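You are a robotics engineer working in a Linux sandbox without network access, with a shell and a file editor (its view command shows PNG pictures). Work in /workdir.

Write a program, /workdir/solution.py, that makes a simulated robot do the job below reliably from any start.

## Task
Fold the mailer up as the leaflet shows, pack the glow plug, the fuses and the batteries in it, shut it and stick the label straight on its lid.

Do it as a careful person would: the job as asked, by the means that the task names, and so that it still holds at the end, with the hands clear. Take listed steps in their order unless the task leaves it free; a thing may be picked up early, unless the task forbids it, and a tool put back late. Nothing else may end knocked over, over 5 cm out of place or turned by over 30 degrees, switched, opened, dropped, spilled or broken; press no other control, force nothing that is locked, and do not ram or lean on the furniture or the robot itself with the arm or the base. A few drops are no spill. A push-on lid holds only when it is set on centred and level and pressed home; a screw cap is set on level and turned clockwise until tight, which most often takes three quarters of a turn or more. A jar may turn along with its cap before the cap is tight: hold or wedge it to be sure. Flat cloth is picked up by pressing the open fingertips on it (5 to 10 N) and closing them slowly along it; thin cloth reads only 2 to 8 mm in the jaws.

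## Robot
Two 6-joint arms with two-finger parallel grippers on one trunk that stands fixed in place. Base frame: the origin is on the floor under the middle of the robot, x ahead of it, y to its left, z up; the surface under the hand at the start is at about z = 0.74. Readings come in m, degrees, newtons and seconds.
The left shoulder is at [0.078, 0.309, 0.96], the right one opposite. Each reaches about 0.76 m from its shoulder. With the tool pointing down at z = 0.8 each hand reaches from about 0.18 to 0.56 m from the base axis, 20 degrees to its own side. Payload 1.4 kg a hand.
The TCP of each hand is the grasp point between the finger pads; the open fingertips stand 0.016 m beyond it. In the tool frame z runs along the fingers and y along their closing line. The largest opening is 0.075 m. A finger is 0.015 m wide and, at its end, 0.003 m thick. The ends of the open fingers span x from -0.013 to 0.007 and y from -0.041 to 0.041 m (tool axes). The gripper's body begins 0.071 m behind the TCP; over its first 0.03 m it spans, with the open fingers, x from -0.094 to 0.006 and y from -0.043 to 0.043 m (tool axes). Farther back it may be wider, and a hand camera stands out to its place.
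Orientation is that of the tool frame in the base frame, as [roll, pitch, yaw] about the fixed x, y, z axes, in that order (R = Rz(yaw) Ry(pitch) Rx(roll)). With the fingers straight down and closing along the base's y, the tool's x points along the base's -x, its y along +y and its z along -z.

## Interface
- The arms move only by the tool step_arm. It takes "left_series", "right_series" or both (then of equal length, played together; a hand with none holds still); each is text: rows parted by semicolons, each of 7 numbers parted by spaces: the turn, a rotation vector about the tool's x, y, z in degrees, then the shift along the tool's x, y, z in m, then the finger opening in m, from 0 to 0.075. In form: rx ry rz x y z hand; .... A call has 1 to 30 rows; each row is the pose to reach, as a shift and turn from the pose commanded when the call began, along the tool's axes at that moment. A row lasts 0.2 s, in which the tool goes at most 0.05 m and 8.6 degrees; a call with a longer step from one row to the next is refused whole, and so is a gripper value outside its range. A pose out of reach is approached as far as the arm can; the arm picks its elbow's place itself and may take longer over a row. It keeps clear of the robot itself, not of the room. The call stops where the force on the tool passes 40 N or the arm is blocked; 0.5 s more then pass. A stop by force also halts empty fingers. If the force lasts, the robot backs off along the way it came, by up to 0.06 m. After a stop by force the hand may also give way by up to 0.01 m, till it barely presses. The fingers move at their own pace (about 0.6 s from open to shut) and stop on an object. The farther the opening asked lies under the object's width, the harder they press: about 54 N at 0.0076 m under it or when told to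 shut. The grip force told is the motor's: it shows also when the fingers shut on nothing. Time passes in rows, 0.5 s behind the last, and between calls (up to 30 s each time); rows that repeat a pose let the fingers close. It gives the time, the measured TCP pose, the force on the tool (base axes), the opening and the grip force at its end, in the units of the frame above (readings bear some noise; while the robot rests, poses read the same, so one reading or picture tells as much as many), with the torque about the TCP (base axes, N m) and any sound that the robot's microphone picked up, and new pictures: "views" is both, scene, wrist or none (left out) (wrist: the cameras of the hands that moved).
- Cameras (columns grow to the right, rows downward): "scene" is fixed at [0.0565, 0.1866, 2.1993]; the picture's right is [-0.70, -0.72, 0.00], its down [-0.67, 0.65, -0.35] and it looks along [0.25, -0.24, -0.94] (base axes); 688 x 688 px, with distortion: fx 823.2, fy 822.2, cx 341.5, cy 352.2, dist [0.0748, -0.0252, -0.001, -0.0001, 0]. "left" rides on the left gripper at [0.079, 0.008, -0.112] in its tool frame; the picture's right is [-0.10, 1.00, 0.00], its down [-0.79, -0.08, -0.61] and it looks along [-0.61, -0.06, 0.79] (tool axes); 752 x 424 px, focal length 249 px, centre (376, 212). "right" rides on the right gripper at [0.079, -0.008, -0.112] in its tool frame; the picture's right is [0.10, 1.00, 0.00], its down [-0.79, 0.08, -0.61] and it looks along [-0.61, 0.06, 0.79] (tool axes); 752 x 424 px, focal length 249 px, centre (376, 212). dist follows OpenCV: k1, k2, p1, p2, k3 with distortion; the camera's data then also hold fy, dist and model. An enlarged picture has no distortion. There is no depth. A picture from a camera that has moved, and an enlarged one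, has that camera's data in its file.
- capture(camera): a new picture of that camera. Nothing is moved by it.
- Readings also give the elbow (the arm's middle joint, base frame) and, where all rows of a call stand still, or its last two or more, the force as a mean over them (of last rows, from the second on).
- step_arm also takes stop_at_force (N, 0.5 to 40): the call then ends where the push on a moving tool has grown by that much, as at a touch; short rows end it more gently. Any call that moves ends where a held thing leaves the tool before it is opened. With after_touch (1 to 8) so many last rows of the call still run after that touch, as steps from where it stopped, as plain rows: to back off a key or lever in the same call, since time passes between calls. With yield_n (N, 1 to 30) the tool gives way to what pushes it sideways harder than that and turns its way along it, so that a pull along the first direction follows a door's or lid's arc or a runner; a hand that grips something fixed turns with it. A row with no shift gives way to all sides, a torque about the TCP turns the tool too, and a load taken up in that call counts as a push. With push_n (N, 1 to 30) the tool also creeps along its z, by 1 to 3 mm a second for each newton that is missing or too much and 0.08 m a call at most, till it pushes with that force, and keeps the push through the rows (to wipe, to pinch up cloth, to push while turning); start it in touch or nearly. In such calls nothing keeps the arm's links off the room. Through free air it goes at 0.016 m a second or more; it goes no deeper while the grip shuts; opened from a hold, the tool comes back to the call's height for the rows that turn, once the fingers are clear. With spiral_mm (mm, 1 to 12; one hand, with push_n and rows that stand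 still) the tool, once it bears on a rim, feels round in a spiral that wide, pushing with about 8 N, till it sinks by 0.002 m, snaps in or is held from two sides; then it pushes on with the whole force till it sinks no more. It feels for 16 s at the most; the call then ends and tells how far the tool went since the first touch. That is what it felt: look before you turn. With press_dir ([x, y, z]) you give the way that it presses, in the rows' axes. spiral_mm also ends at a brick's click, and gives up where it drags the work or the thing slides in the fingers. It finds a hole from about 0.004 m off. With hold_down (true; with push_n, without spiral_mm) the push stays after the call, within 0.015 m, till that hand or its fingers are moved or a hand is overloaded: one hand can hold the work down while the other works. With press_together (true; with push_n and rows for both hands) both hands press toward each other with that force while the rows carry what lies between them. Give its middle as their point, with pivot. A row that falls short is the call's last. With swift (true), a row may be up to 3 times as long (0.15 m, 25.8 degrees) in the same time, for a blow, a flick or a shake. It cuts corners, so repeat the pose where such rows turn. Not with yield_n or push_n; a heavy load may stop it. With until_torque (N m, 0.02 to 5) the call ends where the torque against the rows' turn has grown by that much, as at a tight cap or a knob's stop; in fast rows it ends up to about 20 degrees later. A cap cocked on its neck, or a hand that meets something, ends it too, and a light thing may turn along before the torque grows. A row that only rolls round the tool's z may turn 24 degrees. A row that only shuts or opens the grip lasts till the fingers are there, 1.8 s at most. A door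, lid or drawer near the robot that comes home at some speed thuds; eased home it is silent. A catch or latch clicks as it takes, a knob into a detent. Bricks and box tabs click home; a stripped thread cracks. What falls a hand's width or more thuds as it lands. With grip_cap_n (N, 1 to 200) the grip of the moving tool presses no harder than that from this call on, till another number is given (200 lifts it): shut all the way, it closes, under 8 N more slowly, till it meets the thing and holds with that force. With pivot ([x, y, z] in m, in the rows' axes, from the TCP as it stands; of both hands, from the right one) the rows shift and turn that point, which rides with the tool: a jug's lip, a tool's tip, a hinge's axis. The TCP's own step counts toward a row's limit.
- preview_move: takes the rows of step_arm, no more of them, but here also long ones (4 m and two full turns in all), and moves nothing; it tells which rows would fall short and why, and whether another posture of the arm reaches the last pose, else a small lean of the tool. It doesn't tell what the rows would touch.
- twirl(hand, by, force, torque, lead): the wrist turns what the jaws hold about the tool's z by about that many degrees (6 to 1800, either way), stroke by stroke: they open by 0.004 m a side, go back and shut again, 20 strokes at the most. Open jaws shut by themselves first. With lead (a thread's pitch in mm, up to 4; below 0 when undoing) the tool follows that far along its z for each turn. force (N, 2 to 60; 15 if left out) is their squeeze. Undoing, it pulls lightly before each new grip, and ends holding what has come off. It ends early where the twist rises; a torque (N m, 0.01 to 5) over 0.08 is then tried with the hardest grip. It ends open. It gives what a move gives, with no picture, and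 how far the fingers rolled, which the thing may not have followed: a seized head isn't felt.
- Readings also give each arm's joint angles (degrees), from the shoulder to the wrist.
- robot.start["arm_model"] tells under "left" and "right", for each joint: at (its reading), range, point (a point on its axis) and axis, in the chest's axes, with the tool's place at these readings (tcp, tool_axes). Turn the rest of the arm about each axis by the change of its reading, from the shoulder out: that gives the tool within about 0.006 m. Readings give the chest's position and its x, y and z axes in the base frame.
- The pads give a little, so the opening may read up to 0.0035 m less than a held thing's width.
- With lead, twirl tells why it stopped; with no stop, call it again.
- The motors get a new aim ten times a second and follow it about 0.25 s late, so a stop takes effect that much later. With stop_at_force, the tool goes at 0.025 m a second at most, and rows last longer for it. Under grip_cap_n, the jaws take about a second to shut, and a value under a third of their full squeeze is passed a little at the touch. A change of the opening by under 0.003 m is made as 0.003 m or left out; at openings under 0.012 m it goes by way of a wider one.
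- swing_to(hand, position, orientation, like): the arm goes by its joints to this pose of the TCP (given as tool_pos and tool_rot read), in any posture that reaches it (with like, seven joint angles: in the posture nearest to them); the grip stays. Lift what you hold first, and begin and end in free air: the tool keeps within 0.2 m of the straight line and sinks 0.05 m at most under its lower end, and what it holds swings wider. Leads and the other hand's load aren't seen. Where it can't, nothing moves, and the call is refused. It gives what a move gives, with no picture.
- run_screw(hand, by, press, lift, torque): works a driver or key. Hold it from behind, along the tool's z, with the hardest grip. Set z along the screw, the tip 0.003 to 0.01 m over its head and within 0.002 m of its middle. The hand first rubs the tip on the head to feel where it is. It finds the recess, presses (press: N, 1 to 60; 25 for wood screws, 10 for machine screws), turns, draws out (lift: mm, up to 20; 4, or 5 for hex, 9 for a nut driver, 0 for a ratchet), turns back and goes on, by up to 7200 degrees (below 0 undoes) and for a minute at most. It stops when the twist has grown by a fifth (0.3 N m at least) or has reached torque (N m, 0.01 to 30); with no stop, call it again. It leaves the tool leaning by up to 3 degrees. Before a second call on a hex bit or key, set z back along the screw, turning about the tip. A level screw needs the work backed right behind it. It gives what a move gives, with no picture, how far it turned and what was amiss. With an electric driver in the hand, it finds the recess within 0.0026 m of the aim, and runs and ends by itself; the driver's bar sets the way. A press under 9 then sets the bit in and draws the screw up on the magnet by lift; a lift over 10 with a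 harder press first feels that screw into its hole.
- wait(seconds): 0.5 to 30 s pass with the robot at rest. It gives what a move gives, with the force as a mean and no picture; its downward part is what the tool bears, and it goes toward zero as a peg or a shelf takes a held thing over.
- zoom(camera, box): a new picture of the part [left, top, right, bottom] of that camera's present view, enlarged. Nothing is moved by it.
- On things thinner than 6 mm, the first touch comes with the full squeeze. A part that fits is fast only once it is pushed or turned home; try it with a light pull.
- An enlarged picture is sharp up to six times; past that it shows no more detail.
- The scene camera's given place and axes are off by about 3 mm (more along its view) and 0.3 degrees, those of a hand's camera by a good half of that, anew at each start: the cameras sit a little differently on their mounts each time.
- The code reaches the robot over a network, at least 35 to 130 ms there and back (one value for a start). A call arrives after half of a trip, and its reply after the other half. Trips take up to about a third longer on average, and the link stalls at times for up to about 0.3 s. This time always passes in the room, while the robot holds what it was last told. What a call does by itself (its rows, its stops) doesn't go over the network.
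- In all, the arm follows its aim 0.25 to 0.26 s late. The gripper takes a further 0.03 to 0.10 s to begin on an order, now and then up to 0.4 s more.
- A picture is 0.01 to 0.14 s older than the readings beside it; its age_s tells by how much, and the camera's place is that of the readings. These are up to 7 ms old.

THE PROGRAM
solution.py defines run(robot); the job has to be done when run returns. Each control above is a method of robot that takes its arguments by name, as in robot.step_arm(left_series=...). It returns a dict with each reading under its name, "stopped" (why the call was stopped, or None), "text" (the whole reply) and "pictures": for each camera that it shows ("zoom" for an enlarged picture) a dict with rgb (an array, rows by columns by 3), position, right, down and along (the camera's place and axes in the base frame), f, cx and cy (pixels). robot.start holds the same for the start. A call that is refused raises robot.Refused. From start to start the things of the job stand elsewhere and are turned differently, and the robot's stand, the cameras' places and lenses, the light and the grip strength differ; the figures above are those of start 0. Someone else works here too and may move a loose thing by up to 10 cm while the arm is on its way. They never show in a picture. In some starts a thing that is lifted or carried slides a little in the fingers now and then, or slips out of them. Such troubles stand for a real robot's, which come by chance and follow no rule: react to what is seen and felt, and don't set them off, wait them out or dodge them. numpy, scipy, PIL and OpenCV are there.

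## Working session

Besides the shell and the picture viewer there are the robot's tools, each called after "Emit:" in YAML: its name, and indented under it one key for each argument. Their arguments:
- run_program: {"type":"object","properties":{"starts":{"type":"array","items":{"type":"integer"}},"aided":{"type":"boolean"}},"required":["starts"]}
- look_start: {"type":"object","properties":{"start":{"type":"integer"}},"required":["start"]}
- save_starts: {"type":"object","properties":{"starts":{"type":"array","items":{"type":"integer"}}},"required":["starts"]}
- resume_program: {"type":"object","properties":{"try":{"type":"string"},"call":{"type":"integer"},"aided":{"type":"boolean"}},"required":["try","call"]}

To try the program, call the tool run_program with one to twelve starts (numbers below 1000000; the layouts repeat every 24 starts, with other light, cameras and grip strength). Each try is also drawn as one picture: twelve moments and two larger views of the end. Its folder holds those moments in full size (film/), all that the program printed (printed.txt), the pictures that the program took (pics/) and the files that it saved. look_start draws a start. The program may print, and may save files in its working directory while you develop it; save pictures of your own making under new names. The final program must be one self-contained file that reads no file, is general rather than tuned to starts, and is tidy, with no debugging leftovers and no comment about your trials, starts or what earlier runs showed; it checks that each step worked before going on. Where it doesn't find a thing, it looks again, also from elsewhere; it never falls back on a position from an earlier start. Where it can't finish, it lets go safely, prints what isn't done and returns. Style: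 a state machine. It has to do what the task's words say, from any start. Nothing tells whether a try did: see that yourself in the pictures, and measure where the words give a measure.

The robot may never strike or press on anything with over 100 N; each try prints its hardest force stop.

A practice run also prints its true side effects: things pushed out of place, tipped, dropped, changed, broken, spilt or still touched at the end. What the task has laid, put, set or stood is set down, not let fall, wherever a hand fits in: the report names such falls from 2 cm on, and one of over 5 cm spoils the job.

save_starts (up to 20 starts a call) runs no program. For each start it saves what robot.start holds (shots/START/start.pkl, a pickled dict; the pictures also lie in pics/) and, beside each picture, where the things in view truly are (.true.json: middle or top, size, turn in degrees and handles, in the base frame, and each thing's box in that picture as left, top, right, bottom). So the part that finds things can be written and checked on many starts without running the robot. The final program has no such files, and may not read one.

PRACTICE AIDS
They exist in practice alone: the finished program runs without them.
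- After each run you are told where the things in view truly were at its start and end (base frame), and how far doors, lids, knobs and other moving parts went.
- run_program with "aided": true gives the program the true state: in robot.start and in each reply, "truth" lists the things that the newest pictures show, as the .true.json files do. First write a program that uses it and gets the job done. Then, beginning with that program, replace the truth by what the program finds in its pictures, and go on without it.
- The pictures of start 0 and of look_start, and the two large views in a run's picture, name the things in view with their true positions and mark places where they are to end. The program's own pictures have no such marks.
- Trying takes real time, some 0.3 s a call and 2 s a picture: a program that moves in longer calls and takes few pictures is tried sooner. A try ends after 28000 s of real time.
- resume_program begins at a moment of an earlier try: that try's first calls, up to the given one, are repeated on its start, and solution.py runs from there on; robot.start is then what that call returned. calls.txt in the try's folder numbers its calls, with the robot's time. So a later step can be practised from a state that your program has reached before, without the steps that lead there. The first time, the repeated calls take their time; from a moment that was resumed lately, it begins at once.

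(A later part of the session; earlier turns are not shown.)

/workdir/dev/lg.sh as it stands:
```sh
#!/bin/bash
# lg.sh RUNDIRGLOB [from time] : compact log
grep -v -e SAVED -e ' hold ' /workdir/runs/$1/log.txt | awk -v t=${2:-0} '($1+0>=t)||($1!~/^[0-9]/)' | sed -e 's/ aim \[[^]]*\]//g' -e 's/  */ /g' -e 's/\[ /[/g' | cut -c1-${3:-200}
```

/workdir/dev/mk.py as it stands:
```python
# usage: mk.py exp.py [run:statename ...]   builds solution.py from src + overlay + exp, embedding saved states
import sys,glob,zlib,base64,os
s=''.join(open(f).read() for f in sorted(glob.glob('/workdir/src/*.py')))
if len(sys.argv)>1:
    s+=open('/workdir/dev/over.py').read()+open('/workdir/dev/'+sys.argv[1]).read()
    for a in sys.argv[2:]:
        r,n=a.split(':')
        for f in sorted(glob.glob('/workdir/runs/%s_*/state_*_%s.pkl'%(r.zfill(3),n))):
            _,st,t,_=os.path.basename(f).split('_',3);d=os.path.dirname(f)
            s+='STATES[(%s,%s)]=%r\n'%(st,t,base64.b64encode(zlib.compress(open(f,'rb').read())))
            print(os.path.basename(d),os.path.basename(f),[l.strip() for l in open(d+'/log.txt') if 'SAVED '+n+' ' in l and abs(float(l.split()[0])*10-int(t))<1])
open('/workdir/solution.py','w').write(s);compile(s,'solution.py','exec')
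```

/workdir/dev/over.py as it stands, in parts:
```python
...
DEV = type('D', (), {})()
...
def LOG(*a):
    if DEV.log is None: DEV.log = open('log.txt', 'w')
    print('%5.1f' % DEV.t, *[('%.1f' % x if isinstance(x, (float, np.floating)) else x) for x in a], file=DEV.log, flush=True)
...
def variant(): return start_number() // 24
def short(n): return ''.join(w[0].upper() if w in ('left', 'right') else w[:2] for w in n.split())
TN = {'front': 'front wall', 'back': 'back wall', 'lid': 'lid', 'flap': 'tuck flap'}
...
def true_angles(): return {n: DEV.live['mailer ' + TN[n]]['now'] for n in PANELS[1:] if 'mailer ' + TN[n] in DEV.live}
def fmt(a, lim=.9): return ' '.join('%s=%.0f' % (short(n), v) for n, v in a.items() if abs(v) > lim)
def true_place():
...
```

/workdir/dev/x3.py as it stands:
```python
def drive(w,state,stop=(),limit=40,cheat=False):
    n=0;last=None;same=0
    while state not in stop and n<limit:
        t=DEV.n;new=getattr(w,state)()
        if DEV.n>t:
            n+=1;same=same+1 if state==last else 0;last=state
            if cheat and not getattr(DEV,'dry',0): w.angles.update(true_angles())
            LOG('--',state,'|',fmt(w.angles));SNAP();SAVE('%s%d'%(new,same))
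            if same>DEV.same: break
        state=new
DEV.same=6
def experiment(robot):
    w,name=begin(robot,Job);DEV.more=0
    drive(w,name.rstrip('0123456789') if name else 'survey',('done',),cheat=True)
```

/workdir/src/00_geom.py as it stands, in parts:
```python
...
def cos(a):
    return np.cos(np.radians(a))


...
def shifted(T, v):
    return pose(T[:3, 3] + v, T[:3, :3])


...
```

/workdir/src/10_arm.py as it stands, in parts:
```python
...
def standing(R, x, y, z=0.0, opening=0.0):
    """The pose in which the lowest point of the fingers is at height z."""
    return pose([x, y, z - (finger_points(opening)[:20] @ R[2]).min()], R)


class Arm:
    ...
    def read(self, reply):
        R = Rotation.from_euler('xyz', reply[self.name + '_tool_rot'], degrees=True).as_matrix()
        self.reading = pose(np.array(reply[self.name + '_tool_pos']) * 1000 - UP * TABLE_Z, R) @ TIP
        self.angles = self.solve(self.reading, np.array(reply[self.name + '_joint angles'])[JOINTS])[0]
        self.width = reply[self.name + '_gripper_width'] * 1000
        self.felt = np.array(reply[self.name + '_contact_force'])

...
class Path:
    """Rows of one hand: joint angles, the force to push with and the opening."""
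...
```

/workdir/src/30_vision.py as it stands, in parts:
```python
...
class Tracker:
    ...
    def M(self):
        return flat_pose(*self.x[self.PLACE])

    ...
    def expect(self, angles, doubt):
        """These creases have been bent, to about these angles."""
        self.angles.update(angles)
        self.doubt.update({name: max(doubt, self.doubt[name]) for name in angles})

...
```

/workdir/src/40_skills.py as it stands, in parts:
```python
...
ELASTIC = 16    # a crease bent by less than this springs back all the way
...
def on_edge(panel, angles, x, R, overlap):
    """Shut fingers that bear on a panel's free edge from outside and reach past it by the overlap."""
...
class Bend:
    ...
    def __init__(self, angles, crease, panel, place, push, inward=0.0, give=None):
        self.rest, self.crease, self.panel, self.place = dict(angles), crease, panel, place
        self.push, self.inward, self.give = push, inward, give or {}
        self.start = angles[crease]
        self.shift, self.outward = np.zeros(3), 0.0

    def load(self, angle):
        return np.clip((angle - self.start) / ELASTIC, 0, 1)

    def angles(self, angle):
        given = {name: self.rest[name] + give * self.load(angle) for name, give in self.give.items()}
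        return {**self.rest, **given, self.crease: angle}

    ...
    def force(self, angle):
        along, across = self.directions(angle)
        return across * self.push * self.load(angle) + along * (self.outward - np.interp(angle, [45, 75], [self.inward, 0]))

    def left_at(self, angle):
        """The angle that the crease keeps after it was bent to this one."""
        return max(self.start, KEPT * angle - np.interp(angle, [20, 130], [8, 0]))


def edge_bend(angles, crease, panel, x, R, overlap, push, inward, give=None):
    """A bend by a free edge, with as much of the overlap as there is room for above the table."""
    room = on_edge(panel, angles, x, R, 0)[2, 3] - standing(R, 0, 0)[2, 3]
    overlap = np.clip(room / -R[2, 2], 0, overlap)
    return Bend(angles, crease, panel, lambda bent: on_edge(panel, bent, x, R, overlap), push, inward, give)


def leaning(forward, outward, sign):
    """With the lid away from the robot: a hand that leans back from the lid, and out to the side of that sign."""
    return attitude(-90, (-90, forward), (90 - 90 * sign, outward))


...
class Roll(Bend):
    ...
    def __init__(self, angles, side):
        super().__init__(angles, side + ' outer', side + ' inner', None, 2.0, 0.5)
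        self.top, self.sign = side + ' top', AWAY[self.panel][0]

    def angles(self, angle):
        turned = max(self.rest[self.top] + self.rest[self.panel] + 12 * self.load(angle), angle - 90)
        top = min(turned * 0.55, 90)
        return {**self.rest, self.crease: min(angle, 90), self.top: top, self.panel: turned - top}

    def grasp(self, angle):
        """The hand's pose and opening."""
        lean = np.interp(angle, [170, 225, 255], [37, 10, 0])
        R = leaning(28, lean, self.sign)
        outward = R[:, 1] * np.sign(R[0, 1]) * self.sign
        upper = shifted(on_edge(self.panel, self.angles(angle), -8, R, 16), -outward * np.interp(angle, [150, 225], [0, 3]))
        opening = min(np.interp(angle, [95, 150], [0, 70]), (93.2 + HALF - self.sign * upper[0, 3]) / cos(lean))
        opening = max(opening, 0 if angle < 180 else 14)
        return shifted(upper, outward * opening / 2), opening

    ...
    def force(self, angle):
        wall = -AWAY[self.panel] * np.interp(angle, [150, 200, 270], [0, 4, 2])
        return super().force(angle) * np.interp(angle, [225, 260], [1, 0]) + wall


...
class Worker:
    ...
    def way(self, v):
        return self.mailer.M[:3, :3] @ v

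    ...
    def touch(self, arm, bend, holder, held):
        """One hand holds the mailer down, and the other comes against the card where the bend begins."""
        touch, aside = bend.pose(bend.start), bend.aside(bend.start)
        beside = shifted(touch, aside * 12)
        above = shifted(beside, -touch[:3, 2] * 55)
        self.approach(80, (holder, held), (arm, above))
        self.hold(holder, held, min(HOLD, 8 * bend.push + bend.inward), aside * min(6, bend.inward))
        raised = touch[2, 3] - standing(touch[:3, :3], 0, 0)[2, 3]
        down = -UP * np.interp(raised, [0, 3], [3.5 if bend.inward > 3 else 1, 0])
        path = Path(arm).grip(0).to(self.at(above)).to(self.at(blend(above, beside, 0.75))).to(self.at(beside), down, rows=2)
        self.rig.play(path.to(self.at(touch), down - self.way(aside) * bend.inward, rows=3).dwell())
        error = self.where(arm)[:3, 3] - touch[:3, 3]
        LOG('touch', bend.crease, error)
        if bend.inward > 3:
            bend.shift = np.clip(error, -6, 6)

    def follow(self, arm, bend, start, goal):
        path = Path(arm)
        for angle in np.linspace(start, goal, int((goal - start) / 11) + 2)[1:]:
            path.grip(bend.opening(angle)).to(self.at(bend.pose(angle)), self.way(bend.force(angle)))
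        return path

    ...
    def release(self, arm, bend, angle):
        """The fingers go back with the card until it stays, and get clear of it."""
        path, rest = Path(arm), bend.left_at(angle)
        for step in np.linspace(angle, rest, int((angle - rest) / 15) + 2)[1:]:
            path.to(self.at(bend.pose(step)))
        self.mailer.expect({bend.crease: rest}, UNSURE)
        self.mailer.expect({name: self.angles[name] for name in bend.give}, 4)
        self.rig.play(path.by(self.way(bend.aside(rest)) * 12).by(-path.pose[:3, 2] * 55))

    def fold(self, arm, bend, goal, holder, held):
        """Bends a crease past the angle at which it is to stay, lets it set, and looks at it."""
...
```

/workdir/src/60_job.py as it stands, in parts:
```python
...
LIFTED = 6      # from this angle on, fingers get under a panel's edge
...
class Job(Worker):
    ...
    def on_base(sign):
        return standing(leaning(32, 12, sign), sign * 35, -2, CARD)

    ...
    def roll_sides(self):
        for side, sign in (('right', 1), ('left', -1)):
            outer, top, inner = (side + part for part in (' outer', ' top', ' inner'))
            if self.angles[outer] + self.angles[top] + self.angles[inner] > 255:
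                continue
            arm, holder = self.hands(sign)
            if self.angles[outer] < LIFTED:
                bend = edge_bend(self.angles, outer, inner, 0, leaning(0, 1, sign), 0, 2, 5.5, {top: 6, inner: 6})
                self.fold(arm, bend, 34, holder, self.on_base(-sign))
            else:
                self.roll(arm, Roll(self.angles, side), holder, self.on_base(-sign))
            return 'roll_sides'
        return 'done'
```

```bash
cd /workdir; dev/lg.sh '025*' 30 170 | grep -v 'see.* d[-0-9,]*$' | sed -e 's/Rfrea/RF/g;s/Lfrea/LF/g;s/Rbaea/RB/g;s/Lbaea/LB/g'
```

```text
 32.1 see6 lr ok 508/48 d-0,-0,0 fr=9(12)
 32.1 -- loosen_ends | fr=12 fl=18
 41.2 touch back [5.6 9.6 3.5]
 44.6 stroke 59/60 off 3 push 1.3 out 0.0 r [53.4 123.5 193.2] F [2.3 4.1 1.4] | fr=21 ba=31 li=16 fl=19 Rou=3 Lou=3 @433,38,170 t21
 46.9 stroke 100/100 off 5 push 1.8 out -0.6 r [54.1 -14.7 181.9] F [1.9 4.4 0.3] | fr=14 ba=96 li=13 fl=19 RB=-1 Rou=2 Lou=2 @432,35,170 t9
 49.0 stroke 131/131 off 9 push 1.5 out 0.3 r [53.9 -94.7 115.4] F [4.2 7.6 0.9] | fr=14 ba=135 li=10 fl=12 Rou=2 Lou=2 @432,35,170 t9
 52.5 dwell r [53.4 -97.8 116.8] F [3. 7.1 1.8] | fr=14 ba=135 li=10 fl=13 Rou=2 Lou=2 @432,35,170 t9
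 57.1 see8 lr ok 543/11 d-0,0,-0 ba=75(74)
 57.1 -- raise_walls | fr=14 ba=74 li=4 fl=14
 61.3 see9 lr ok 471/40 d0,0,-0 fr=12(14)
 61.3 !card 3 row 3 r:lid 6
 66.3 touch front [1. 1.2 0.4]
 68.0 stroke 60/60 off 2 push 5.0 out 0.0 l [36.6 -81.6 36.2] F [-3.3 -6.5 -2.5] | fr=56 ba=74 li=4 RB=-1 @432,34,170 t0
 69.5 stroke 102/100 off 2 push 5.0 out 0.1 l [36.5 -51. 42.9] F [-4. -4.3 -0.2] | fr=98 ba=74 li=4 RB=-1 @432,34,170 t0
 70.7 stroke 126/125 off 3 push 4.7 out 0.0 l [37.7 -33.2 36.8] F [0.5 -4. 3.3] | fr=122 ba=74 li=4 RB=-1 @432,34,170 t0
 71.7 stroke 138/142 off 3 push 4.6 out -0.2 l [37.6 -25.1 31. ] F [0.3 -4.1 6.4] | fr=135 ba=74 li=4 RF=-1 RB=-1 LF=-1 @432,34,170 t0
 72.5 stroke 139/142 off 3 push 5.1 out -0.7 l [37.5 -24.7 30.7] F [-0.6 -3.2 7.4] | fr=136 ba=74 li=4 RF=-3 RB=-1 LF=-3 @432,34,170 t0
 76.1 dwell l [37.5 -24.4 30.1] F [0.4 -2.6 7.8] | fr=137 ba=73 li=4 RF=-4 RB=-1 LF=-4 @432,34,170 t0
 78.6 !card 3 row 0 r:lid 5
 80.9 -- raise_walls | fr=78 ba=73 li=4 fl=14 RF=-1 RB=-1
 97.2 pinched l [13.5 -60.6 30.2] F [3.1 -1.3 2.1] w 2.7 | fr=78 ba=73 li=4 RF=-1 RB=-1 LF=-1 LB=-1 @432,33,170 t0
 97.2 !card 1 row 10 l:right wing 12
100.3 carried l [13.4 -61. 31.8] F [-1.2 -3.7 1. ] w 2.7 | fr=77 ba=68 li=3 RF=-1 RB=-1 LF=-1 @418,1,-124 t1
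102.4 see12 lr ok 422/59 d3,-1,1 ba=69(68)
102.4 -- turn_round | fr=77 ba=68 li=3 fl=14 RF=-1 RB=-1 LF=-1
118.3 pinched l [-17.5 -61.1 28.8] F [-0.9 -0.6 0.4] w 2.7 | fr=77 ba=68 li=3 RF=-1 LF=-1 LB=-1 @420,1,-124 t0
121.5 carried l [-17.6 -61.3 30. ] F [-3.1 -1.3 1.3] w 2.7 | fr=76 ba=67 li=3 RF=-1 LF=-1 LB=-1 @406,-4,-91 t1
123.6 -- turn_round | fr=76 ba=67 li=3 fl=14 RF=-1 RB=-1 LF=-1 LB=-1
133.1 touch right back ear [2. -2.7 -5.3]
135.0 stroke 76/60 off 22 push 1.8 out 0.0 r [110.8 17.3 25. ] F [0.8 1.5 -1.4] | fr=76 ba=72 RF=-1 RB=70 LF=-1 LB=-1 @406,-4,-91 t0
138.6 dwell r [109.7 31.8 31.4] F [2.4 2. -2.7] | fr=76 ba=69 RF=-1 RB=69 LF=-1 @406,-4,-91 t0
143.0 see16 lr ok 639/41 d-0,0,0 RB=35(37)
143.0 -- fold_ears | fr=76 ba=67 li=3 fl=13 RF=-1 RB=37 LF=-1 LB=-1
145.8 see17 lr ok 705/59 d0,0,-0 RB=35(37)
150.7 touch right back ear [-0.3 -3.4 -2.6]
152.0 stroke 74/60 off 15 push 1.8 out 0.0 r [110.5 24. 28.3] F [1.1 1.5 -2.6] | fr=76 ba=67 RF=-1 RB=71 LF=-1 @408,-5,-91 t0
153.5 stroke 102/100 off 1 push 0.8 out -1.0 r [88. 32.7 37.7] F [-0.5 -0.9 -2.2] | fr=76 ba=64 RF=-1 RB=102 LF=-1 @408,-5,-91 t0
155.0 stroke 123/125 off 5 push 0.6 out -1.2 r [75.8 41.4 36.5] F [3.2 -3.2 1.1] | fr=76 ba=63 RF=-1 RB=123 LF=-1 @408,-5,-91 t0
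156.2 stroke 154/150 off 5 push 0.8 out -0.4 r [57.9 48.4 34.9] F [2.1 -3.1 2. ] | fr=76 ba=61 li=3 RB=150 LF=-1 @408,-5,-91 t0
159.8 dwell r [59.8 48.7 34.8] F [2.2 -2.7 1.1] | fr=76 ba=60 li=3 RB=149 LF=-1 @408,-5,-91 t0
164.4 see18 lr ok 609/30 d0,0,-0 ba=61(60) li=1(3)
164.4 -- fold_ears | fr=76 ba=60 li=3 fl=14 RF=-1 RB=85 LF=-1 LB=-1
168.2 see19 lr ok 754/73 d0,0,0 RB=83()
173.2 touch right front ear [0.6 1.1 -0.5]
175.2 stroke 63/60 off 2 push 1.8 out 0.0 r [115. -36.7 35.6] F [2.2 -3.2 0.6] | fr=87 ba=60 RF=53 RB=85 LF=-1 @409,-5,-91 t0
176.6 stroke 97/100 off 2 push 1.2 out 0.4 r [91. -28. 37.5] F [1.4 1.9 0.2] | fr=84 ba=60 RF=96 RB=85 LF=-1 @409,-5,-91 t0
177.9 stroke 129/125 off 2 push 1.6 out 0.8 r [74.3 -30.6 37.5] F [0.4 3.5 -0.8] | fr=74 ba=60 RF=135 RB=85 LF=-1 LB=-1 @409,-5,-91 t0
179.1 stroke 156/150 off 3 push 1.1 out 1.1 r [58.8 -36.9 36.5] F [-0.2 3.2 -0.4] | fr=66 ba=60 RF=153 RB=85 LF=-1 LB=-1 @409,-5,-91 t0
182.7 dwell r [58.7 -35.8 36.9] F [-0.4 3. -0.8] | fr=66 ba=60 RF=152 RB=85 LF=-1 LB=-1 @409,-5,-91 t0
187.3 see20 lr ok 685/52 d0,0,0 fr=76(66) RF=90(87)
187.3 -- fold_ears | fr=66 ba=60 li=3 fl=14 RF=87 RB=85 LF=-1 LB=-1
192.4 see21 lr ok 674/89 d-0,1,0 RB=82(85)
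192.4 !card 4 row 3 r:right front ear 6
197.6 touch left back ear [0.5 -3.3 -4.6]
199.5 stroke 76/60 off 18 push 1.8 out 0.0 l [-108.8 24.9 29.1] F [-0.4 2.9 -2. ] | fr=66 ba=72 RF=87 RB=85 LF=-1 LB=69 @411,-6,-91 t0
200.9 stroke 104/100 off 4 push 0.8 out -1.0 l [-85.9 33.1 38.5] F [-0.8 -1. -1.4] | fr=66 ba=64 RF=87 RB=85 LF=-1 LB=97 @411,-6,-91 t0
202.2 stroke 122/125 off 3 push 0.3 out -1.7 l [-76. 43. 35.9] F [-1.7 -3.2 2.3] | fr=66 ba=64 RF=87 RB=85 LF=-1 LB=114 @411,-6,-91 t0
203.4 stroke 148/150 off 2 push 0.7 out -1.1 l [-63.9 50.6 31.7] F [-2.1 -3.3 2.4] | fr=66 ba=58 RF=87 RB=85 LB=141 @411,-6,-91 t0
204.2 stroke 148/150 off 3 push 0.9 out -0.6 l [-64.4 50.9 31.7] F [-2.6 -3.9 1.7] | fr=66 ba=57 RF=87 RB=85 LB=140 @411,-6,-91 t0
205.1 stroke 148/150 off 3 push 1.0 out -0.1 l [-64.3 50.9 31.7] F [-3.1 -2.4 2. ] | fr=66 ba=57 RF=87 RB=85 LB=140 @411,-6,-91 t0
205.9 stroke 148/150 off 3 push 1.2 out 0.4 l [-64.2 50.8 31.8] F [-4.1 -3.2 0.9] | fr=66 ba=57 RF=87 RB=85 LB=140 @411,-6,-91 t0
209.5 dwell l [-63.5 51.1 31.9] F [-3.6 -2.8 1.3] | fr=66 ba=57 RF=87 RB=85 LB=141 @411,-6,-91 t0
211.8 !card 4 row 0 r:right front ear 5
214.1 see22 lr ok 653/35 d0,1,0 ba=58(58)
214.1 -- fold_ears | fr=66 ba=58 fl=14 RF=87 RB=85 LF=-1 LB=82
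214.1 !shelf 169 row 6
217.9 !card 4 row 3 r:right front ear 6
220.3 !shelf 167 row 0
222.8 touch left front ear [0.4 0.7 -0. ]
224.9 stroke 65/60 off 0 push 1.8 out 0.0 l [-114.6 -40.4 38.9] F [-3.3 -4.1 0.3] | fr=85 ba=58 RF=87 RB=85 LF=51 LB=82 @413,-4,-91 t0
226.5 stroke 96/100 off 2 push 0.9 out 0.1 l [-91.5 -34.6 41.7] F [-1.5 2.3 -0.9] | fr=80 ba=58 RF=87 RB=85 LF=88 LB=82 @413,-4,-91 t0
227.8 stroke 124/125 off 4 push 1.4 out 0.4 l [-76.2 -39. 40.6] F [-0.6 2.5 0.8] | fr=79 ba=58 RF=87 RB=85 LF=138 LB=82 @413,-4,-91 t0
229.0 stroke 157/150 off 1 push 1.3 out 1.2 l [-58.3 -47.7 36.5] F [0.6 3.2 -0.2] | fr=67 ba=58 RF=87 RB=85 LF=159 LB=82 @413,-4,-91 t0
232.6 dwell l [-58.2 -46.4 36.8] F [1.1 3.2 -0.6] | fr=67 ba=58 RF=87 RB=85 LF=158 LB=82 @414,-4,-91 t0
234.9 !card 4 row 0 r:right front ear 5
237.2 see24 lr ok 817/48 d0,-0,-0 LF=90(90)
237.2 -- fold_ears | fr=67 ba=58 li=3 fl=15 RF=87 RB=85 LF=90 LB=82
246.7 touch right outer [3.6 -5.7 3.3]
248.2 stroke 38/34 off 19 push 2.0 out 0.0 r [174.2 -0.8 75.8] F [0.6 -0.6 -1.9] | fr=67 ba=58 RF=87 RB=85 LF=90 LB=82 @415,-3,-91 t0
252.3 see26 lr ok 780/71 d0,0,0 Rou=1()
252.3 -- roll_sides | fr=67 ba=58 li=3 fl=16 RF=87 RB=83 Rou=1 LF=90 LB=82
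260.5 touch right outer [-2.6 -2.7 1.1]
261.9 stroke 39/34 off 19 push 2.0 out 0.0 r [167.4 3.3 74.3] F [0.8 0.7 -2. ] | fr=67 ba=58 RF=87 RB=85 LF=90 LB=82 @417,-4,-91 t0
266.1 see28 lr ok 772/72 d0,0,0 Rou=2(1)
266.1 -- roll_sides | fr=67 ba=58 li=3 fl=16 RF=87 RB=83 LF=90 LB=82
274.4 touch right outer [-1.7 -4.4 1.4]
275.8 stroke 34/34 off 7 push 2.0 out 0.0 r [183.4 -4.4 73.9] F [2.4 -0.4 -1.6] | fr=67 ba=58 RF=87 Rou=18 Rto=30 Rin=15 LF=90 LB=82 @419,-6,-91 t0
280.0 see30 lr ok 732/89 d-0,0,0 Rou=5(2) Rto=1(9)
280.0 -- roll_sides | fr=67 ba=58 li=3 fl=17 RF=88 RB=83 Rou=2 Rto=9 LF=90 LB=82
288.3 touch right outer [-3.1 -3.7 2.9]
289.8 stroke 40/34 off 19 push 2.0 out 0.0 r [159.9 3.3 81.8] F [1.2 0.7 -2.6] | fr=67 ba=58 RF=87 RB=85 Rou=4 Rto=10 LF=90 LB=82 @421,-7,-91 t0
293.9 see32 lr ok 767/70 d0,0,0 Rou=5()
293.9 -- roll_sides | fr=67 ba=58 li=3 fl=17 RF=87 RB=83 Rou=5 Rto=10 LF=90 LB=82
297.0 see33 lr ok 773/101 d-0,-0,0 li=0(3)
302.6 touch right outer [-19.2 -1.2 3.9]
304.1 stroke 40/34 off 20 push 2.0 out 0.0 r [155.3 4.6 82.3] F [1. -0.2 -1.2] | fr=67 ba=59 RF=87 RB=85 Rou=4 Rto=10 LF=90 LB=82 @422,-8,-91 t0
308.4 see34 lr ok 756/65 d0,0,0 Rou=5()
308.4 -- roll_sides | fr=67 ba=59 li=3 fl=17 RF=87 RB=83 Rou=5 Rto=10 LF=90 LB=82
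311.5 see35 lr ok 771/111 d-0,-0,0 li=0(3)
316.9 touch right outer [-19.2 -0.7 4.3]
318.4 stroke 39/34 off 20 push 2.0 out 0.0 r [155.9 5.7 82.1] F [0.4 0.2 -1.9] | fr=67 ba=59 RF=87 RB=85 Rou=4 Rto=10 LF=90 LB=82 @424,-10,-91 t0
322.8 see36 lr ok 751/76 d0,0,0 Rou=5()
322.8 -- roll_sides | fr=67 ba=59 li=3 fl=17 RF=87 RB=83 Rou=5 Rto=10 LF=90 LB=82
325.9 see37 lr ok 752/118 d-0,-0,0 li=-0(3)
331.3 touch right outer [-19.3 -2.1 3.3]
332.8 stroke 39/34 off 19 push 2.0 out 0.0 r [156.5 3.7 81.5] F [-0.1 0.4 -0.9] | fr=67 ba=59 RF=87 RB=85 Rou=4 Rto=10 LF=90 LB=82 @427,-12,-91 t0
337.0 see38 lr ok 744/87 d0,0,0 Rou=5()
337.0 -- roll_sides | fr=67 ba=59 li=3 fl=17 RF=87 RB=85 Rou=5 Rto=10 LF=90 LB=82
340.1 see39 lr ok 740/126 d-0,-0,-0 li=-0(3) Rin=-3(-0)
345.5 touch right outer [-19.2 -1.1 4. ]
347.0 stroke 39/34 off 20 push 2.0 out 0.0 r [156. 6. 81.8] F [-0.5 -0.6 -1.2] | fr=67 ba=59 RF=87 RB=85 Rou=4 Rto=10 LF=90 LB=82 @429,-14,-91 t0
351.4 see40 lr ok 670/139 d0,0,0 Rou=5(4)
351.4 -- roll_sides | fr=67 ba=60 li=3 fl=16 RF=88 RB=85 Rou=4 Rto=10 LF=90 LB=82
```

```bash
cd /workdir; python3 - <<'EOF'
s=open('src/40_skills.py').read()
s=s.replace("np.interp(angle, [45, 75], [self.inward, 0])","np.interp(angle, self.easing, [self.inward, 0])")
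s=s.replace("        self.shift, self.outward = np.zeros(3), 0.0\n","        self.shift, self.outward, self.easing = np.zeros(3), 0.0, (45, 75)\n")
s=s.replace("+ 12 * self.load(angle), angle - 90)","+ 15 * self.load(angle), angle - 90)")
s=s.replace("top = min(turned * 0.55, 90)","top = min(turned * 0.65, 90)")
s=s.replace("""        self.mailer.expect({name: self.angles[name] for name in bend.give}, 4)""","""        self.mailer.expect({name: self.angles[name] + max(0, give - ELASTIC) for name, give in bend.give.items()}, 6)""")
s=s.replace("        LOG('touch', bend.crease, error)","        LOG('touch', bend.crease, error, 'F', self.mailer.M[:3, :3].T @ arm.felt)")
s=s.replace("""        path, rest = Path(arm), bend.left_at(angle)""","""        path, rest = Path(arm), bend.left_at(angle)""")
open('src/40_skills.py','w').write(s)
s=open('src/60_job.py').read()
s=s.replace("""            if self.angles[outer] < LIFTED:
                bend = edge_bend(self.angles, outer, inner, 0, leaning(0, 1, sign), 0, 2, 5.5, {top: 6, inner: 6})
                self.fold(arm, bend, 34, holder, self.on_base(-sign))""","""            if on_edge(inner, self.angles, 0, leaning(0, 0, sign), 0)[2, 3] < 9:
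                bend = edge_bend(self.angles, outer, inner, 0, leaning(0, 1, sign), 0, 2.5, 13, {top: 25, inner: 12})
                bend.easing = (-5, 35)
                DEV.trace = (0, 99)
                self.fold(arm, bend, 20, holder, self.on_base(-sign))""")
open('src/60_job.py','w').write(s)
s=open('dev/over.py').read()
s=s.replace("def short(n): return ''.join(w[0].upper() if w in ('left', 'right') else w[:2] for w in n.split())","def short(n): return ''.join(w[0].upper() if w in ('left', 'right') else w[:2] for w in n.split()).replace('frea', 'F').replace('baea', 'B')")
s=s.replace("def fmt(a, lim=.9)","def fmt(a, lim=1.9)")
open('dev/over.py','w').write(s)
EOF
sed -i 's/DEV.same=6/DEV.same=3/' dev/x3.py; python3 dev/mk.py x3.py 25:fold_ears3
```

```text
025_start44 state_44_2141_fold_ears3.pkl ['214.1 == SAVED fold_ears3 call 143']
```

```bash
cd /workdir; python3 dev/mk.py x3.py 25:fold_ears4; sed -n 155,163p runs/025_start44/calls.txt | cut -c1-100
```

```text
025_start44 state_44_2372_fold_ears4.pkl ['237.2 == SAVED fold_ears4 call 158']
155 237.2 s step_arm
156 237.3 s capture
157 237.4 s capture
158 238.9 s zoom
159 241.2 s step_arm
160 241.3 s capture
161 241.4 s capture
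162 244.2 s step_arm
163 246.7 s step_arm
```

Emit:
resume_program:
  try: "025_start44"
  call: 158
  aided: true

```text
start 44: the program ran to its end; ended at 277 s after 28 calls; force stops 1, the hardest at 40 N; side effects: order mailer is still touched; picture: runs/026_start44/film.png
truly, at the start (base frame, m): mailer middle [0.43, 0.029, 0.741], turned 169.0 degrees; glow plug middle [0.342, 0.237, 0.749], turned 74.0 degrees; mailer inside top [0.43, 0.025, 0.743], turned 169.0 degrees; fuses middle [0.62, 0.158, 0.748], turned -116.0 degrees; batteries middle [0.474, 0.239, 0.748], turned -46.0 degrees; label middle [0.425, -0.518, 0.815], turned -54.0 degrees; mailer right lid wing middle [0.297, -0.119, 0.741], turned to 0.0 degrees (shut 90.0, open 0.0); mailer right back ear middle [0.302, -0.032, 0.741], turned to 0.0 degrees (shut 90.0, open 0.0); mailer lid middle [0.398, -0.138, 0.741], turned to -0.0 degrees (shut 90.0, open 0.0); mailer back wall middle [0.414, -0.056, 0.741], turned to -0.0 degrees (shut 90.0, open 0.0); mailer tuck flap middle [0.383, -0.217, 0.741], turned to -0.0 degrees (shut 90.0, open 0.0); mailer right front ear middle [0.333, 0.133, 0.741], turned to -0.0 degrees (shut 90.0, open 0.0); mailer right outer wall middle [0.31, 0.052, 0.741], turned to -0.0 degrees (shut 90.0, open 0.0); mailer right wall top middle [0.278, 0.058, 0.741], turned to -0.0 degrees (shut 90.0, open 0.0); mailer right inner wall middle [0.247, 0.064, 0.741], turned to -0.0 degrees (shut 90.0, open 0.0); mailer left lid wing middle [0.5, -0.158, 0.741], turned to 0.0 degrees (shut 90.0, open 0.0)
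truly, at the end (base frame, m): mailer middle [0.419, -0.005, 0.741], turned -91.0 degrees; mailer inside top [0.423, -0.005, 0.743], turned -91.0 degrees; fuses middle [0.621, 0.165, 0.748], turned -124.0 degrees; batteries middle [0.473, 0.24, 0.748], turned -48.0 degrees; label middle [0.425, -0.518, 0.815], turned -54.0 degrees; mailer right inner wall middle [0.415, -0.19, 0.75], turned to 2.0 degrees (shut 90.0, open 0.0); mailer left front ear middle [0.376, 0.086, 0.777], turned to 90.0 degrees (shut 90.0, open 0.0); mailer front wall middle [0.351, -0.004, 0.768], turned to 66.9 degrees (shut 90.0, open 0.0); mailer left outer wall middle [0.421, 0.117, 0.742], turned to 0.3 degrees (shut 90.0, open 0.0); mailer right wall top middle [0.415, -0.16, 0.742], turned to 12.8 degrees (shut 90.0, open 0.0); mailer left back ear middle [0.471, 0.087, 0.778], turned to 82.3 degrees (shut 90.0, open 0.0); mailer back wall middle [0.49, -0.007, 0.766], turned to 58.2 degrees (shut 90.0, open 0.0); mailer right outer wall middle [0.416, -0.127, 0.742], turned to 0.0 degrees (shut 90.0, open 0.0); mailer left wall top middle [0.422, 0.15, 0.742], turned to 0.0 degrees (shut 90.0, open 0.0); mailer right front ear middle [0.372, -0.095, 0.777], turned to 87.0 degrees (shut 90.0, open 0.0); mailer left inner wall middle [0.423, 0.182, 0.742], turned to -0.0 degrees (shut 90.0, open 0.0)
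truly, parts that move: mailer right lid wing turns from 90 (shut) to 0 (open) degrees: 0 at the start, 0 to 0.2 on the way, 0.2 at the end; mailer right back ear turns from 90 (shut) to 0 (open) degrees: 0 at the start, -1.4 to 149.8 on the way, 84.8 at the end; mailer lid turns from 90 (shut) to 0 (open) degrees: -0 at the start, -0 to 16.4 on the way, 2.6 at the end; mailer back wall turns from 90 (shut) to 0 (open) degrees: -0 at the start, -0.1 to 135.1 on the way, 58.2 at the end; mailer tuck flap turns from 90 (shut) to 0 (open) degrees: -0 at the start, -0 to 41.2 on the way, 14.5 at the end; mailer right front ear turns from 90 (shut) to 0 (open) degrees: -0 at the start, -4.1 to 153.2 on the way, 87 at the end; mailer right outer wall turns from 90 (shut) to 0 (open) degrees: -0 at the start, -0 to 10.3 on the way, 0 at the end; mailer right wall top turns from 90 (shut) to 0 (open) degrees: -0 at the start, -0 to 38.8 on the way, 12.8 at the end
on the tool passed its limit at 40 N (the readings are from after the stop); the commanded pose is now the measured one
```

```bash
cd /workdir; ls runs | tail -2; dev/lg.sh '026*' 30 170 | grep -v 'see.* d[-0-9,]*$'
```

```text
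025_start44
026_start44
238.9 resumed (44, 2372) fold_ears4
241.2 r7 l [-32.3 -5.6 78.9] F [-2. -3.3 0.8] r [231.6 9.3 78.4] F [0.5 -2.9 -0.2] | fr=67 ba=58 li=3 RF=87 LF=90 LB=82 @415,-3,-91 t0
246.6 touch right outer [-1.3 -6.1 3. ] F [12.3 -4.8 5.3]
248.1 stroke 24/20 off 19 push 2.5 out 0.0 r [167.6 -0.4 70.4] F [0.3 0. -1.5] | fr=67 ba=58 RF=87 RB=85 LF=90 LB=82 @415,-3,-91 t0
252.4 see26 lr ok 765/69 d0,-0,0 Rou=0(0) Rto=5(2) Rin=-4(-1)
252.4 -- roll_sides | fr=67 ba=58 li=3 fl=15 RF=88 RB=83 LF=90 LB=82
255.3 r2 l [-34.8 -3.7 82. ] F [0.4 0. 1.1] r [230.2 -0.8 82.6] F [0.2 -4.1 0.1] | fr=67 ba=58 li=3 LF=90 LB=82 @416,-4,-91 t0
260.6 touch right outer [-2.9 -3.4 1.1] F [12.8 -3.9 1.8]
262.1 stroke 19/20 off 6 push 2.5 out 0.0 r [180.2 -3.4 68.9] F [3.1 -0.4 -1.8] | fr=67 ba=58 RF=87 Rou=10 Rto=39 Rin=17 LF=90 LB=82 @416,-4,-91 t0
266.5 -- roll_sides | fr=67 ba=58 li=3 fl=16 RF=88 RB=83 Rto=13 Rin=2 LF=90 LB=82
275.8 touch right outer [15.4 -11.6 5.3] F [18.9 -10.9 22.8]
275.8 !card 2 row 24 r:right front ear 26
277.1 STOPPED stopped in row 2 (right hand): the force on the tool passed its limit at 40 N (the readings are from after the stop); the commanded pose is now the measured
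277.1 TRACE [('run', 1305), ('experiment', 1320), ('drive', 1310), ('roll_sides', 1171), ('roll', 1025), ('play', 1280), ('play', 323)] <run_path>.Trouble: stopped in row
```

```bash
cd /workdir; python3 - <<'EOF'
s=open('src/40_skills.py').read()
s=s.replace('''def edge_bend(angles, crease, panel, x, R, overlap, push, inward, give=None):
    """A bend by a free edge, with as much of the overlap as there is room for above the table."""
    room = on_edge(panel, angles, x, R, 0)[2, 3] - standing(R, 0, 0)[2, 3]
    overlap = np.clip(room / -R[2, 2], 0, overlap)
''','''def room_under(panel, angles, R):
    """How far fingers can reach past a panel's edge before they meet the table."""
    return max(0, on_edge(panel, angles, 0, R, 0)[2, 3] - standing(R, 0, 0)[2, 3])


def edge_bend(angles, crease, panel, x, R, overlap, push, inward, give=None):
    """A bend by a free edge, with as much of the overlap as there is room for."""
    overlap = min(overlap, room_under(panel, angles, R) / -R[2, 2])
''')
s=s.replace("""AWAY[self.panel][0]

    def angles""","""AWAY[self.panel][0]
        self.room = min(17, room_under(self.panel, angles, leaning(28, 37, self.sign)) / cos(27))

    def angles""")
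s=s.replace("""        upper = shifted(on_edge(self.panel, self.angles(angle), -8, R, 16), -outward * np.interp(angle, [150, 225], [0, 3]))""","""        upper = on_edge(self.panel, self.angles(angle), 0, R, np.interp(angle, [45, 90], [self.room, 17]))
        upper = shifted(upper, -outward * np.interp(angle, [150, 225], [0, 3]))""")
s=s.replace("self.way(bend.force(angle)))\n        return path","self.way(bend.force(angle)), 10 if bend.inward > 3 else 30)\n        return path")
s=s.replace("None, 2.0, 0.5)","None, 1.7, 1.0)")
open('src/40_skills.py','w').write(s)
s=open('src/60_job.py').read()
s=s.replace("on_edge(inner, self.angles, 0, leaning(0, 0, sign), 0)[2, 3] < 9","room_under(inner, self.angles, leaning(0, 0, sign)) < 9")
s=s.replace("{top: 25, inner: 12}","{top: 36, inner: 16}").replace("bend.easing = (-5, 35)","bend.easing = (2, 30)").replace("                DEV.trace = (0, 99)\n","").replace("self.fold(arm, bend, 20, holder","self.fold(arm, bend, 17, holder")
open('src/60_job.py','w').write(s)
EOF
python3 dev/mk.py x3.py 25:fold_ears4
```

```text
025_start44 state_44_2372_fold_ears4.pkl ['237.2 == SAVED fold_ears4 call 158']
```

Emit:
resume_program:
  try: "025_start44"
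  call: 158
  aided: true

```text
start 44: the program ran to its end; ended at 282 s after 33 calls; force stops 0; side effects: order mailer right inner is still touched; picture: runs/027_start44/film.png
truly, at the start (base frame, m): mailer middle [0.43, 0.029, 0.741], turned 169.0 degrees; glow plug middle [0.342, 0.237, 0.749], turned 74.0 degrees; mailer inside top [0.43, 0.025, 0.743], turned 169.0 degrees; fuses middle [0.62, 0.158, 0.748], turned -116.0 degrees; batteries middle [0.474, 0.239, 0.748], turned -46.0 degrees; label middle [0.425, -0.518, 0.815], turned -54.0 degrees; mailer right lid wing middle [0.297, -0.119, 0.741], turned to 0.0 degrees (shut 90.0, open 0.0); mailer right back ear middle [0.302, -0.032, 0.741], turned to 0.0 degrees (shut 90.0, open 0.0); mailer lid middle [0.398, -0.138, 0.741], turned to -0.0 degrees (shut 90.0, open 0.0); mailer back wall middle [0.414, -0.056, 0.741], turned to -0.0 degrees (shut 90.0, open 0.0); mailer tuck flap middle [0.383, -0.217, 0.741], turned to -0.0 degrees (shut 90.0, open 0.0); mailer right front ear middle [0.333, 0.133, 0.741], turned to -0.0 degrees (shut 90.0, open 0.0); mailer right outer wall middle [0.31, 0.052, 0.741], turned to -0.0 degrees (shut 90.0, open 0.0); mailer right wall top middle [0.278, 0.058, 0.741], turned to -0.0 degrees (shut 90.0, open 0.0); mailer right inner wall middle [0.247, 0.064, 0.741], turned to -0.0 degrees (shut 90.0, open 0.0); mailer left lid wing middle [0.5, -0.158, 0.741], turned to 0.0 degrees (shut 90.0, open 0.0)
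truly, at the end (base frame, m): mailer middle [0.416, -0.004, 0.741], turned -93.0 degrees; mailer inside top [0.42, -0.004, 0.743], turned -93.0 degrees; fuses middle [0.621, 0.165, 0.748], turned -124.0 degrees; batteries middle [0.473, 0.24, 0.748], turned -48.0 degrees; label middle [0.425, -0.518, 0.815], turned -54.0 degrees; mailer right inner wall middle [0.413, -0.064, 0.814], turned to 31.1 degrees (shut 90.0, open 0.0); mailer right wall top middle [0.412, -0.093, 0.802], turned to 37.2 degrees (shut 90.0, open 0.0); mailer right outer wall middle [0.412, -0.097, 0.771], turned to 91.8 degrees (shut 90.0, open 0.0); mailer right front ear middle [0.365, -0.089, 0.778], turned to 97.3 degrees (shut 90.0, open 0.0); mailer left front ear middle [0.373, 0.088, 0.778], turned to 89.9 degrees (shut 90.0, open 0.0); mailer front wall middle [0.346, -0.001, 0.767], turned to 62.1 degrees (shut 90.0, open 0.0); mailer right back ear middle [0.464, -0.093, 0.778], turned to 98.0 degrees (shut 90.0, open 0.0); mailer left back ear middle [0.472, 0.087, 0.778], turned to 82.3 degrees (shut 90.0, open 0.0); mailer back wall middle [0.489, -0.008, 0.765], turned to 54.7 degrees (shut 90.0, open 0.0); mailer left outer wall middle [0.422, 0.118, 0.742], turned to 0.2 degrees (shut 90.0, open 0.0); mailer right lid wing middle [0.531, -0.113, 0.836], turned to 0.1 degrees (shut 90.0, open 0.0)
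truly, parts that move: mailer right lid wing turns from 90 (shut) to 0 (open) degrees: 0 at the start, 0 to 0.1 on the way, 0.1 at the end; mailer right back ear turns from 90 (shut) to 0 (open) degrees: 0 at the start, 0 to 160.1 on the way, 98 at the end; mailer lid turns from 90 (shut) to 0 (open) degrees: -0 at the start, -0 to 2.6 on the way, 2.6 at the end; mailer back wall turns from 90 (shut) to 0 (open) degrees: -0 at the start, -0 to 58.1 on the way, 54.7 at the end; mailer tuck flap turns from 90 (shut) to 0 (open) degrees: -0 at the start, -0 to -0 on the way, -0 at the end; mailer right front ear turns from 90 (shut) to 0 (open) degrees: -0 at the start, -0 to 160.4 on the way, 97.3 at the end; mailer right outer wall turns from 90 (shut) to 0 (open) degrees: -0 at the start, -0 to 119.3 on the way, 91.8 at the end; mailer right wall top turns from 90 (shut) to 0 (open) degrees: -0 at the start, -0 to 61.8 on the way, 37.2 at the end
_path>.Trouble: stopped in row 6 (right hand): the held thing left the tool; the commanded pose is now the measured one
```

```bash
cd /workdir; dev/lg.sh '027*' 30 230 | grep -v 'see.* d[-0-9,]*$' | sed -e 's/ l \[[^]]*\] F \[[^]]*\] r/ r/'
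```

```text
238.9 resumed (44, 2372) fold_ears4
241.2 see25 lr ok 738/81 d0,0,0 LB=80(82)
246.6 touch right outer [-1.3 -6.2 3.3] F [11.8 -4.2 5.1]
249.5 stroke 19/17 off 18 push 2.5 out 0.0 r [160.1 -3.4 70.1] F [-0.1 -0.5 -1.4] | fr=67 ba=58 RF=87 RB=85 Rto=6 Rin=15 LF=90 LB=82 @415,-3,-91 t0
253.9 see26 lr ok 742/81 d0,-0,0 Rou=0(0) Rto=17(5) Rin=-3(11)
253.9 -- roll_sides | fr=67 ba=58 li=3 fl=15 RF=88 RB=83 Rto=5 Rin=11 LF=90 LB=82
263.2 touch right outer [13.2 -6.9 1.5] F [14.8 -8. 14.6]
263.2 !card 2 row 24 r:right front ear 26
264.6 r2 r [198.7 -1.5 35.7] F [2.2 -1.3 -2.2] | fr=67 ba=58 RF=87 Rou=4 Rto=13 Rin=24 LF=90 LB=82 @416,-4,-91 t0
265.5 r4 r [167.3 -1.3 75.6] F [0.6 0.1 -3.3] | fr=67 ba=58 RF=87 RB=85 Rou=24 Rto=19 Rin=32 LF=90 LB=82 @416,-4,-91 t0
266.5 r6 r [135.3 -1. 96.9] F [0.9 -1.1 -2. ] | fr=67 ba=58 RF=87 RB=85 Rou=46 Rto=20 Rin=32 LF=90 LB=82 @416,-4,-91 t0
267.5 r8 r [98.2 -3.1 104.6] F [2.1 -3.6 2.5] | fr=67 ba=58 RF=87 RB=85 Rou=71 Rto=18 Rin=30 LF=90 LB=82 @416,-4,-91 t0
268.5 r10 r [70.3 -2.7 100.7] F [2.4 -2.3 1.9] | fr=67 ba=58 RF=88 RB=88 Rou=87 Rto=18 Rin=31 LF=90 LB=82 @416,-4,-91 t0
269.6 r12 r [79.9 -0.9 94.2] F [-0.1 0.2 3.5] w 26.1 | fr=67 ba=58 RF=89 RB=88 Rou=88 Rto=17 Rin=30 LF=90 LB=82 @416,-4,-91 t0
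270.6 r14 r [73.2 -2.1 86.6] F [1.8 -0.8 5.9] w 39.0 | fr=67 ba=58 RF=98 RB=96 Rou=93 Rto=19 Rin=30 LF=90 LB=82 @416,-4,-91 t0
271.6 r16 r [64.3 -0.9 78.2] F [2. -3.3 10.5] w 50.7 | fr=64 ba=57 RF=139 RB=126 Rou=105 Rto=14 Rin=25 LF=90 LB=82 @416,-4,-91 t0
272.6 r18 r [64.1 0.6 57.7] F [4.4 -4.1 6.3] w 55.0 | fr=63 ba=56 RF=149 RB=135 Rou=108 Rto=24 Rin=39 LF=90 LB=82 @416,-4,-91 t0
273.5 r20 r [61.3 1.3 51. ] F [5.5 -5. 7.1] w 47.6 | fr=55 ba=54 RF=155 RB=153 Rou=115 Rto=31 Rin=43 LF=90 LB=82 @417,-4,-91 t0
274.6 r22 r [62.8 2. 45.1] F [4.6 -5. 9. ] w 39.0 | fr=52 ba=51 RF=158 RB=156 Rou=118 Rto=47 Rin=48 LF=90 LB=82 @417,-4,-91 t0
276.1 r24 r [66.3 2.9 43.4] F [5.1 -6.6 11.7] w 28.1 | fr=49 ba=48 RF=160 RB=160 Rou=119 Rto=61 Rin=54 LF=90 LB=82 @417,-4,-91 t0
277.1 r26 r [68.3 4.9 44.3] F [0.3 -4.5 10.6] w 25.4 | fr=49 ba=48 RF=160 RB=160 Rou=119 Rto=62 Rin=54 LF=90 LB=82 @417,-4,-91 t0
277.1 !card 2 row 0 r:right front ear 4
278.7 squeezed r [68.4 5. 44.6] F [0.3 -3.4 10.9] w 25.7 | fr=49 ba=48 RF=160 RB=160 Rou=119 Rto=62 Rin=54 LF=90 LB=82 @417,-4,-91 t0
280.1 opened r [67.5 7.9 44.1] F [0. -2.4 7.3] w 30.8 | fr=49 ba=48 RF=154 RB=154 Rou=118 Rto=60 Rin=49 LF=90 LB=82 @417,-4,-91 t0
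282.2 STOPPED stopped in row 6 (right hand): the held thing left the tool; the commanded pose is now the measured one
282.2 TRACE [('run', 1310), ('experiment', 1325), ('drive', 1315), ('roll_sides', 1176), ('roll', 1038), ('withdraw', 964), ('play', 1278), ('play', 323)] <run_path>.Trouble: stopped in row 6 (right hand): the held thing left the 
```

```bash
cd /workdir; ls runs/027*/pics | tail; python3 - <<'EOF'
import cv2,glob,numpy as np
z=sorted(glob.glob('/workdir/runs/027*/pics/*zoom*.png'))
a=[cv2.resize(cv2.imread(f),(500,500)) for f in z[-2:]]
f=sorted(glob.glob('/workdir/runs/027*/fit/*'))[-1]
b=cv2.imread(f);b=cv2.resize(b,(1000,282))
cv2.imwrite('/workdir/dev/a.png',np.vstack([np.hstack(a),b]))
EOF
```

```text
202_right.json
202_right.png
203_zoom.json
203_zoom.png
205_left.json
205_left.png
206_right.json
206_right.png
223_zoom.json
223_zoom.png
```

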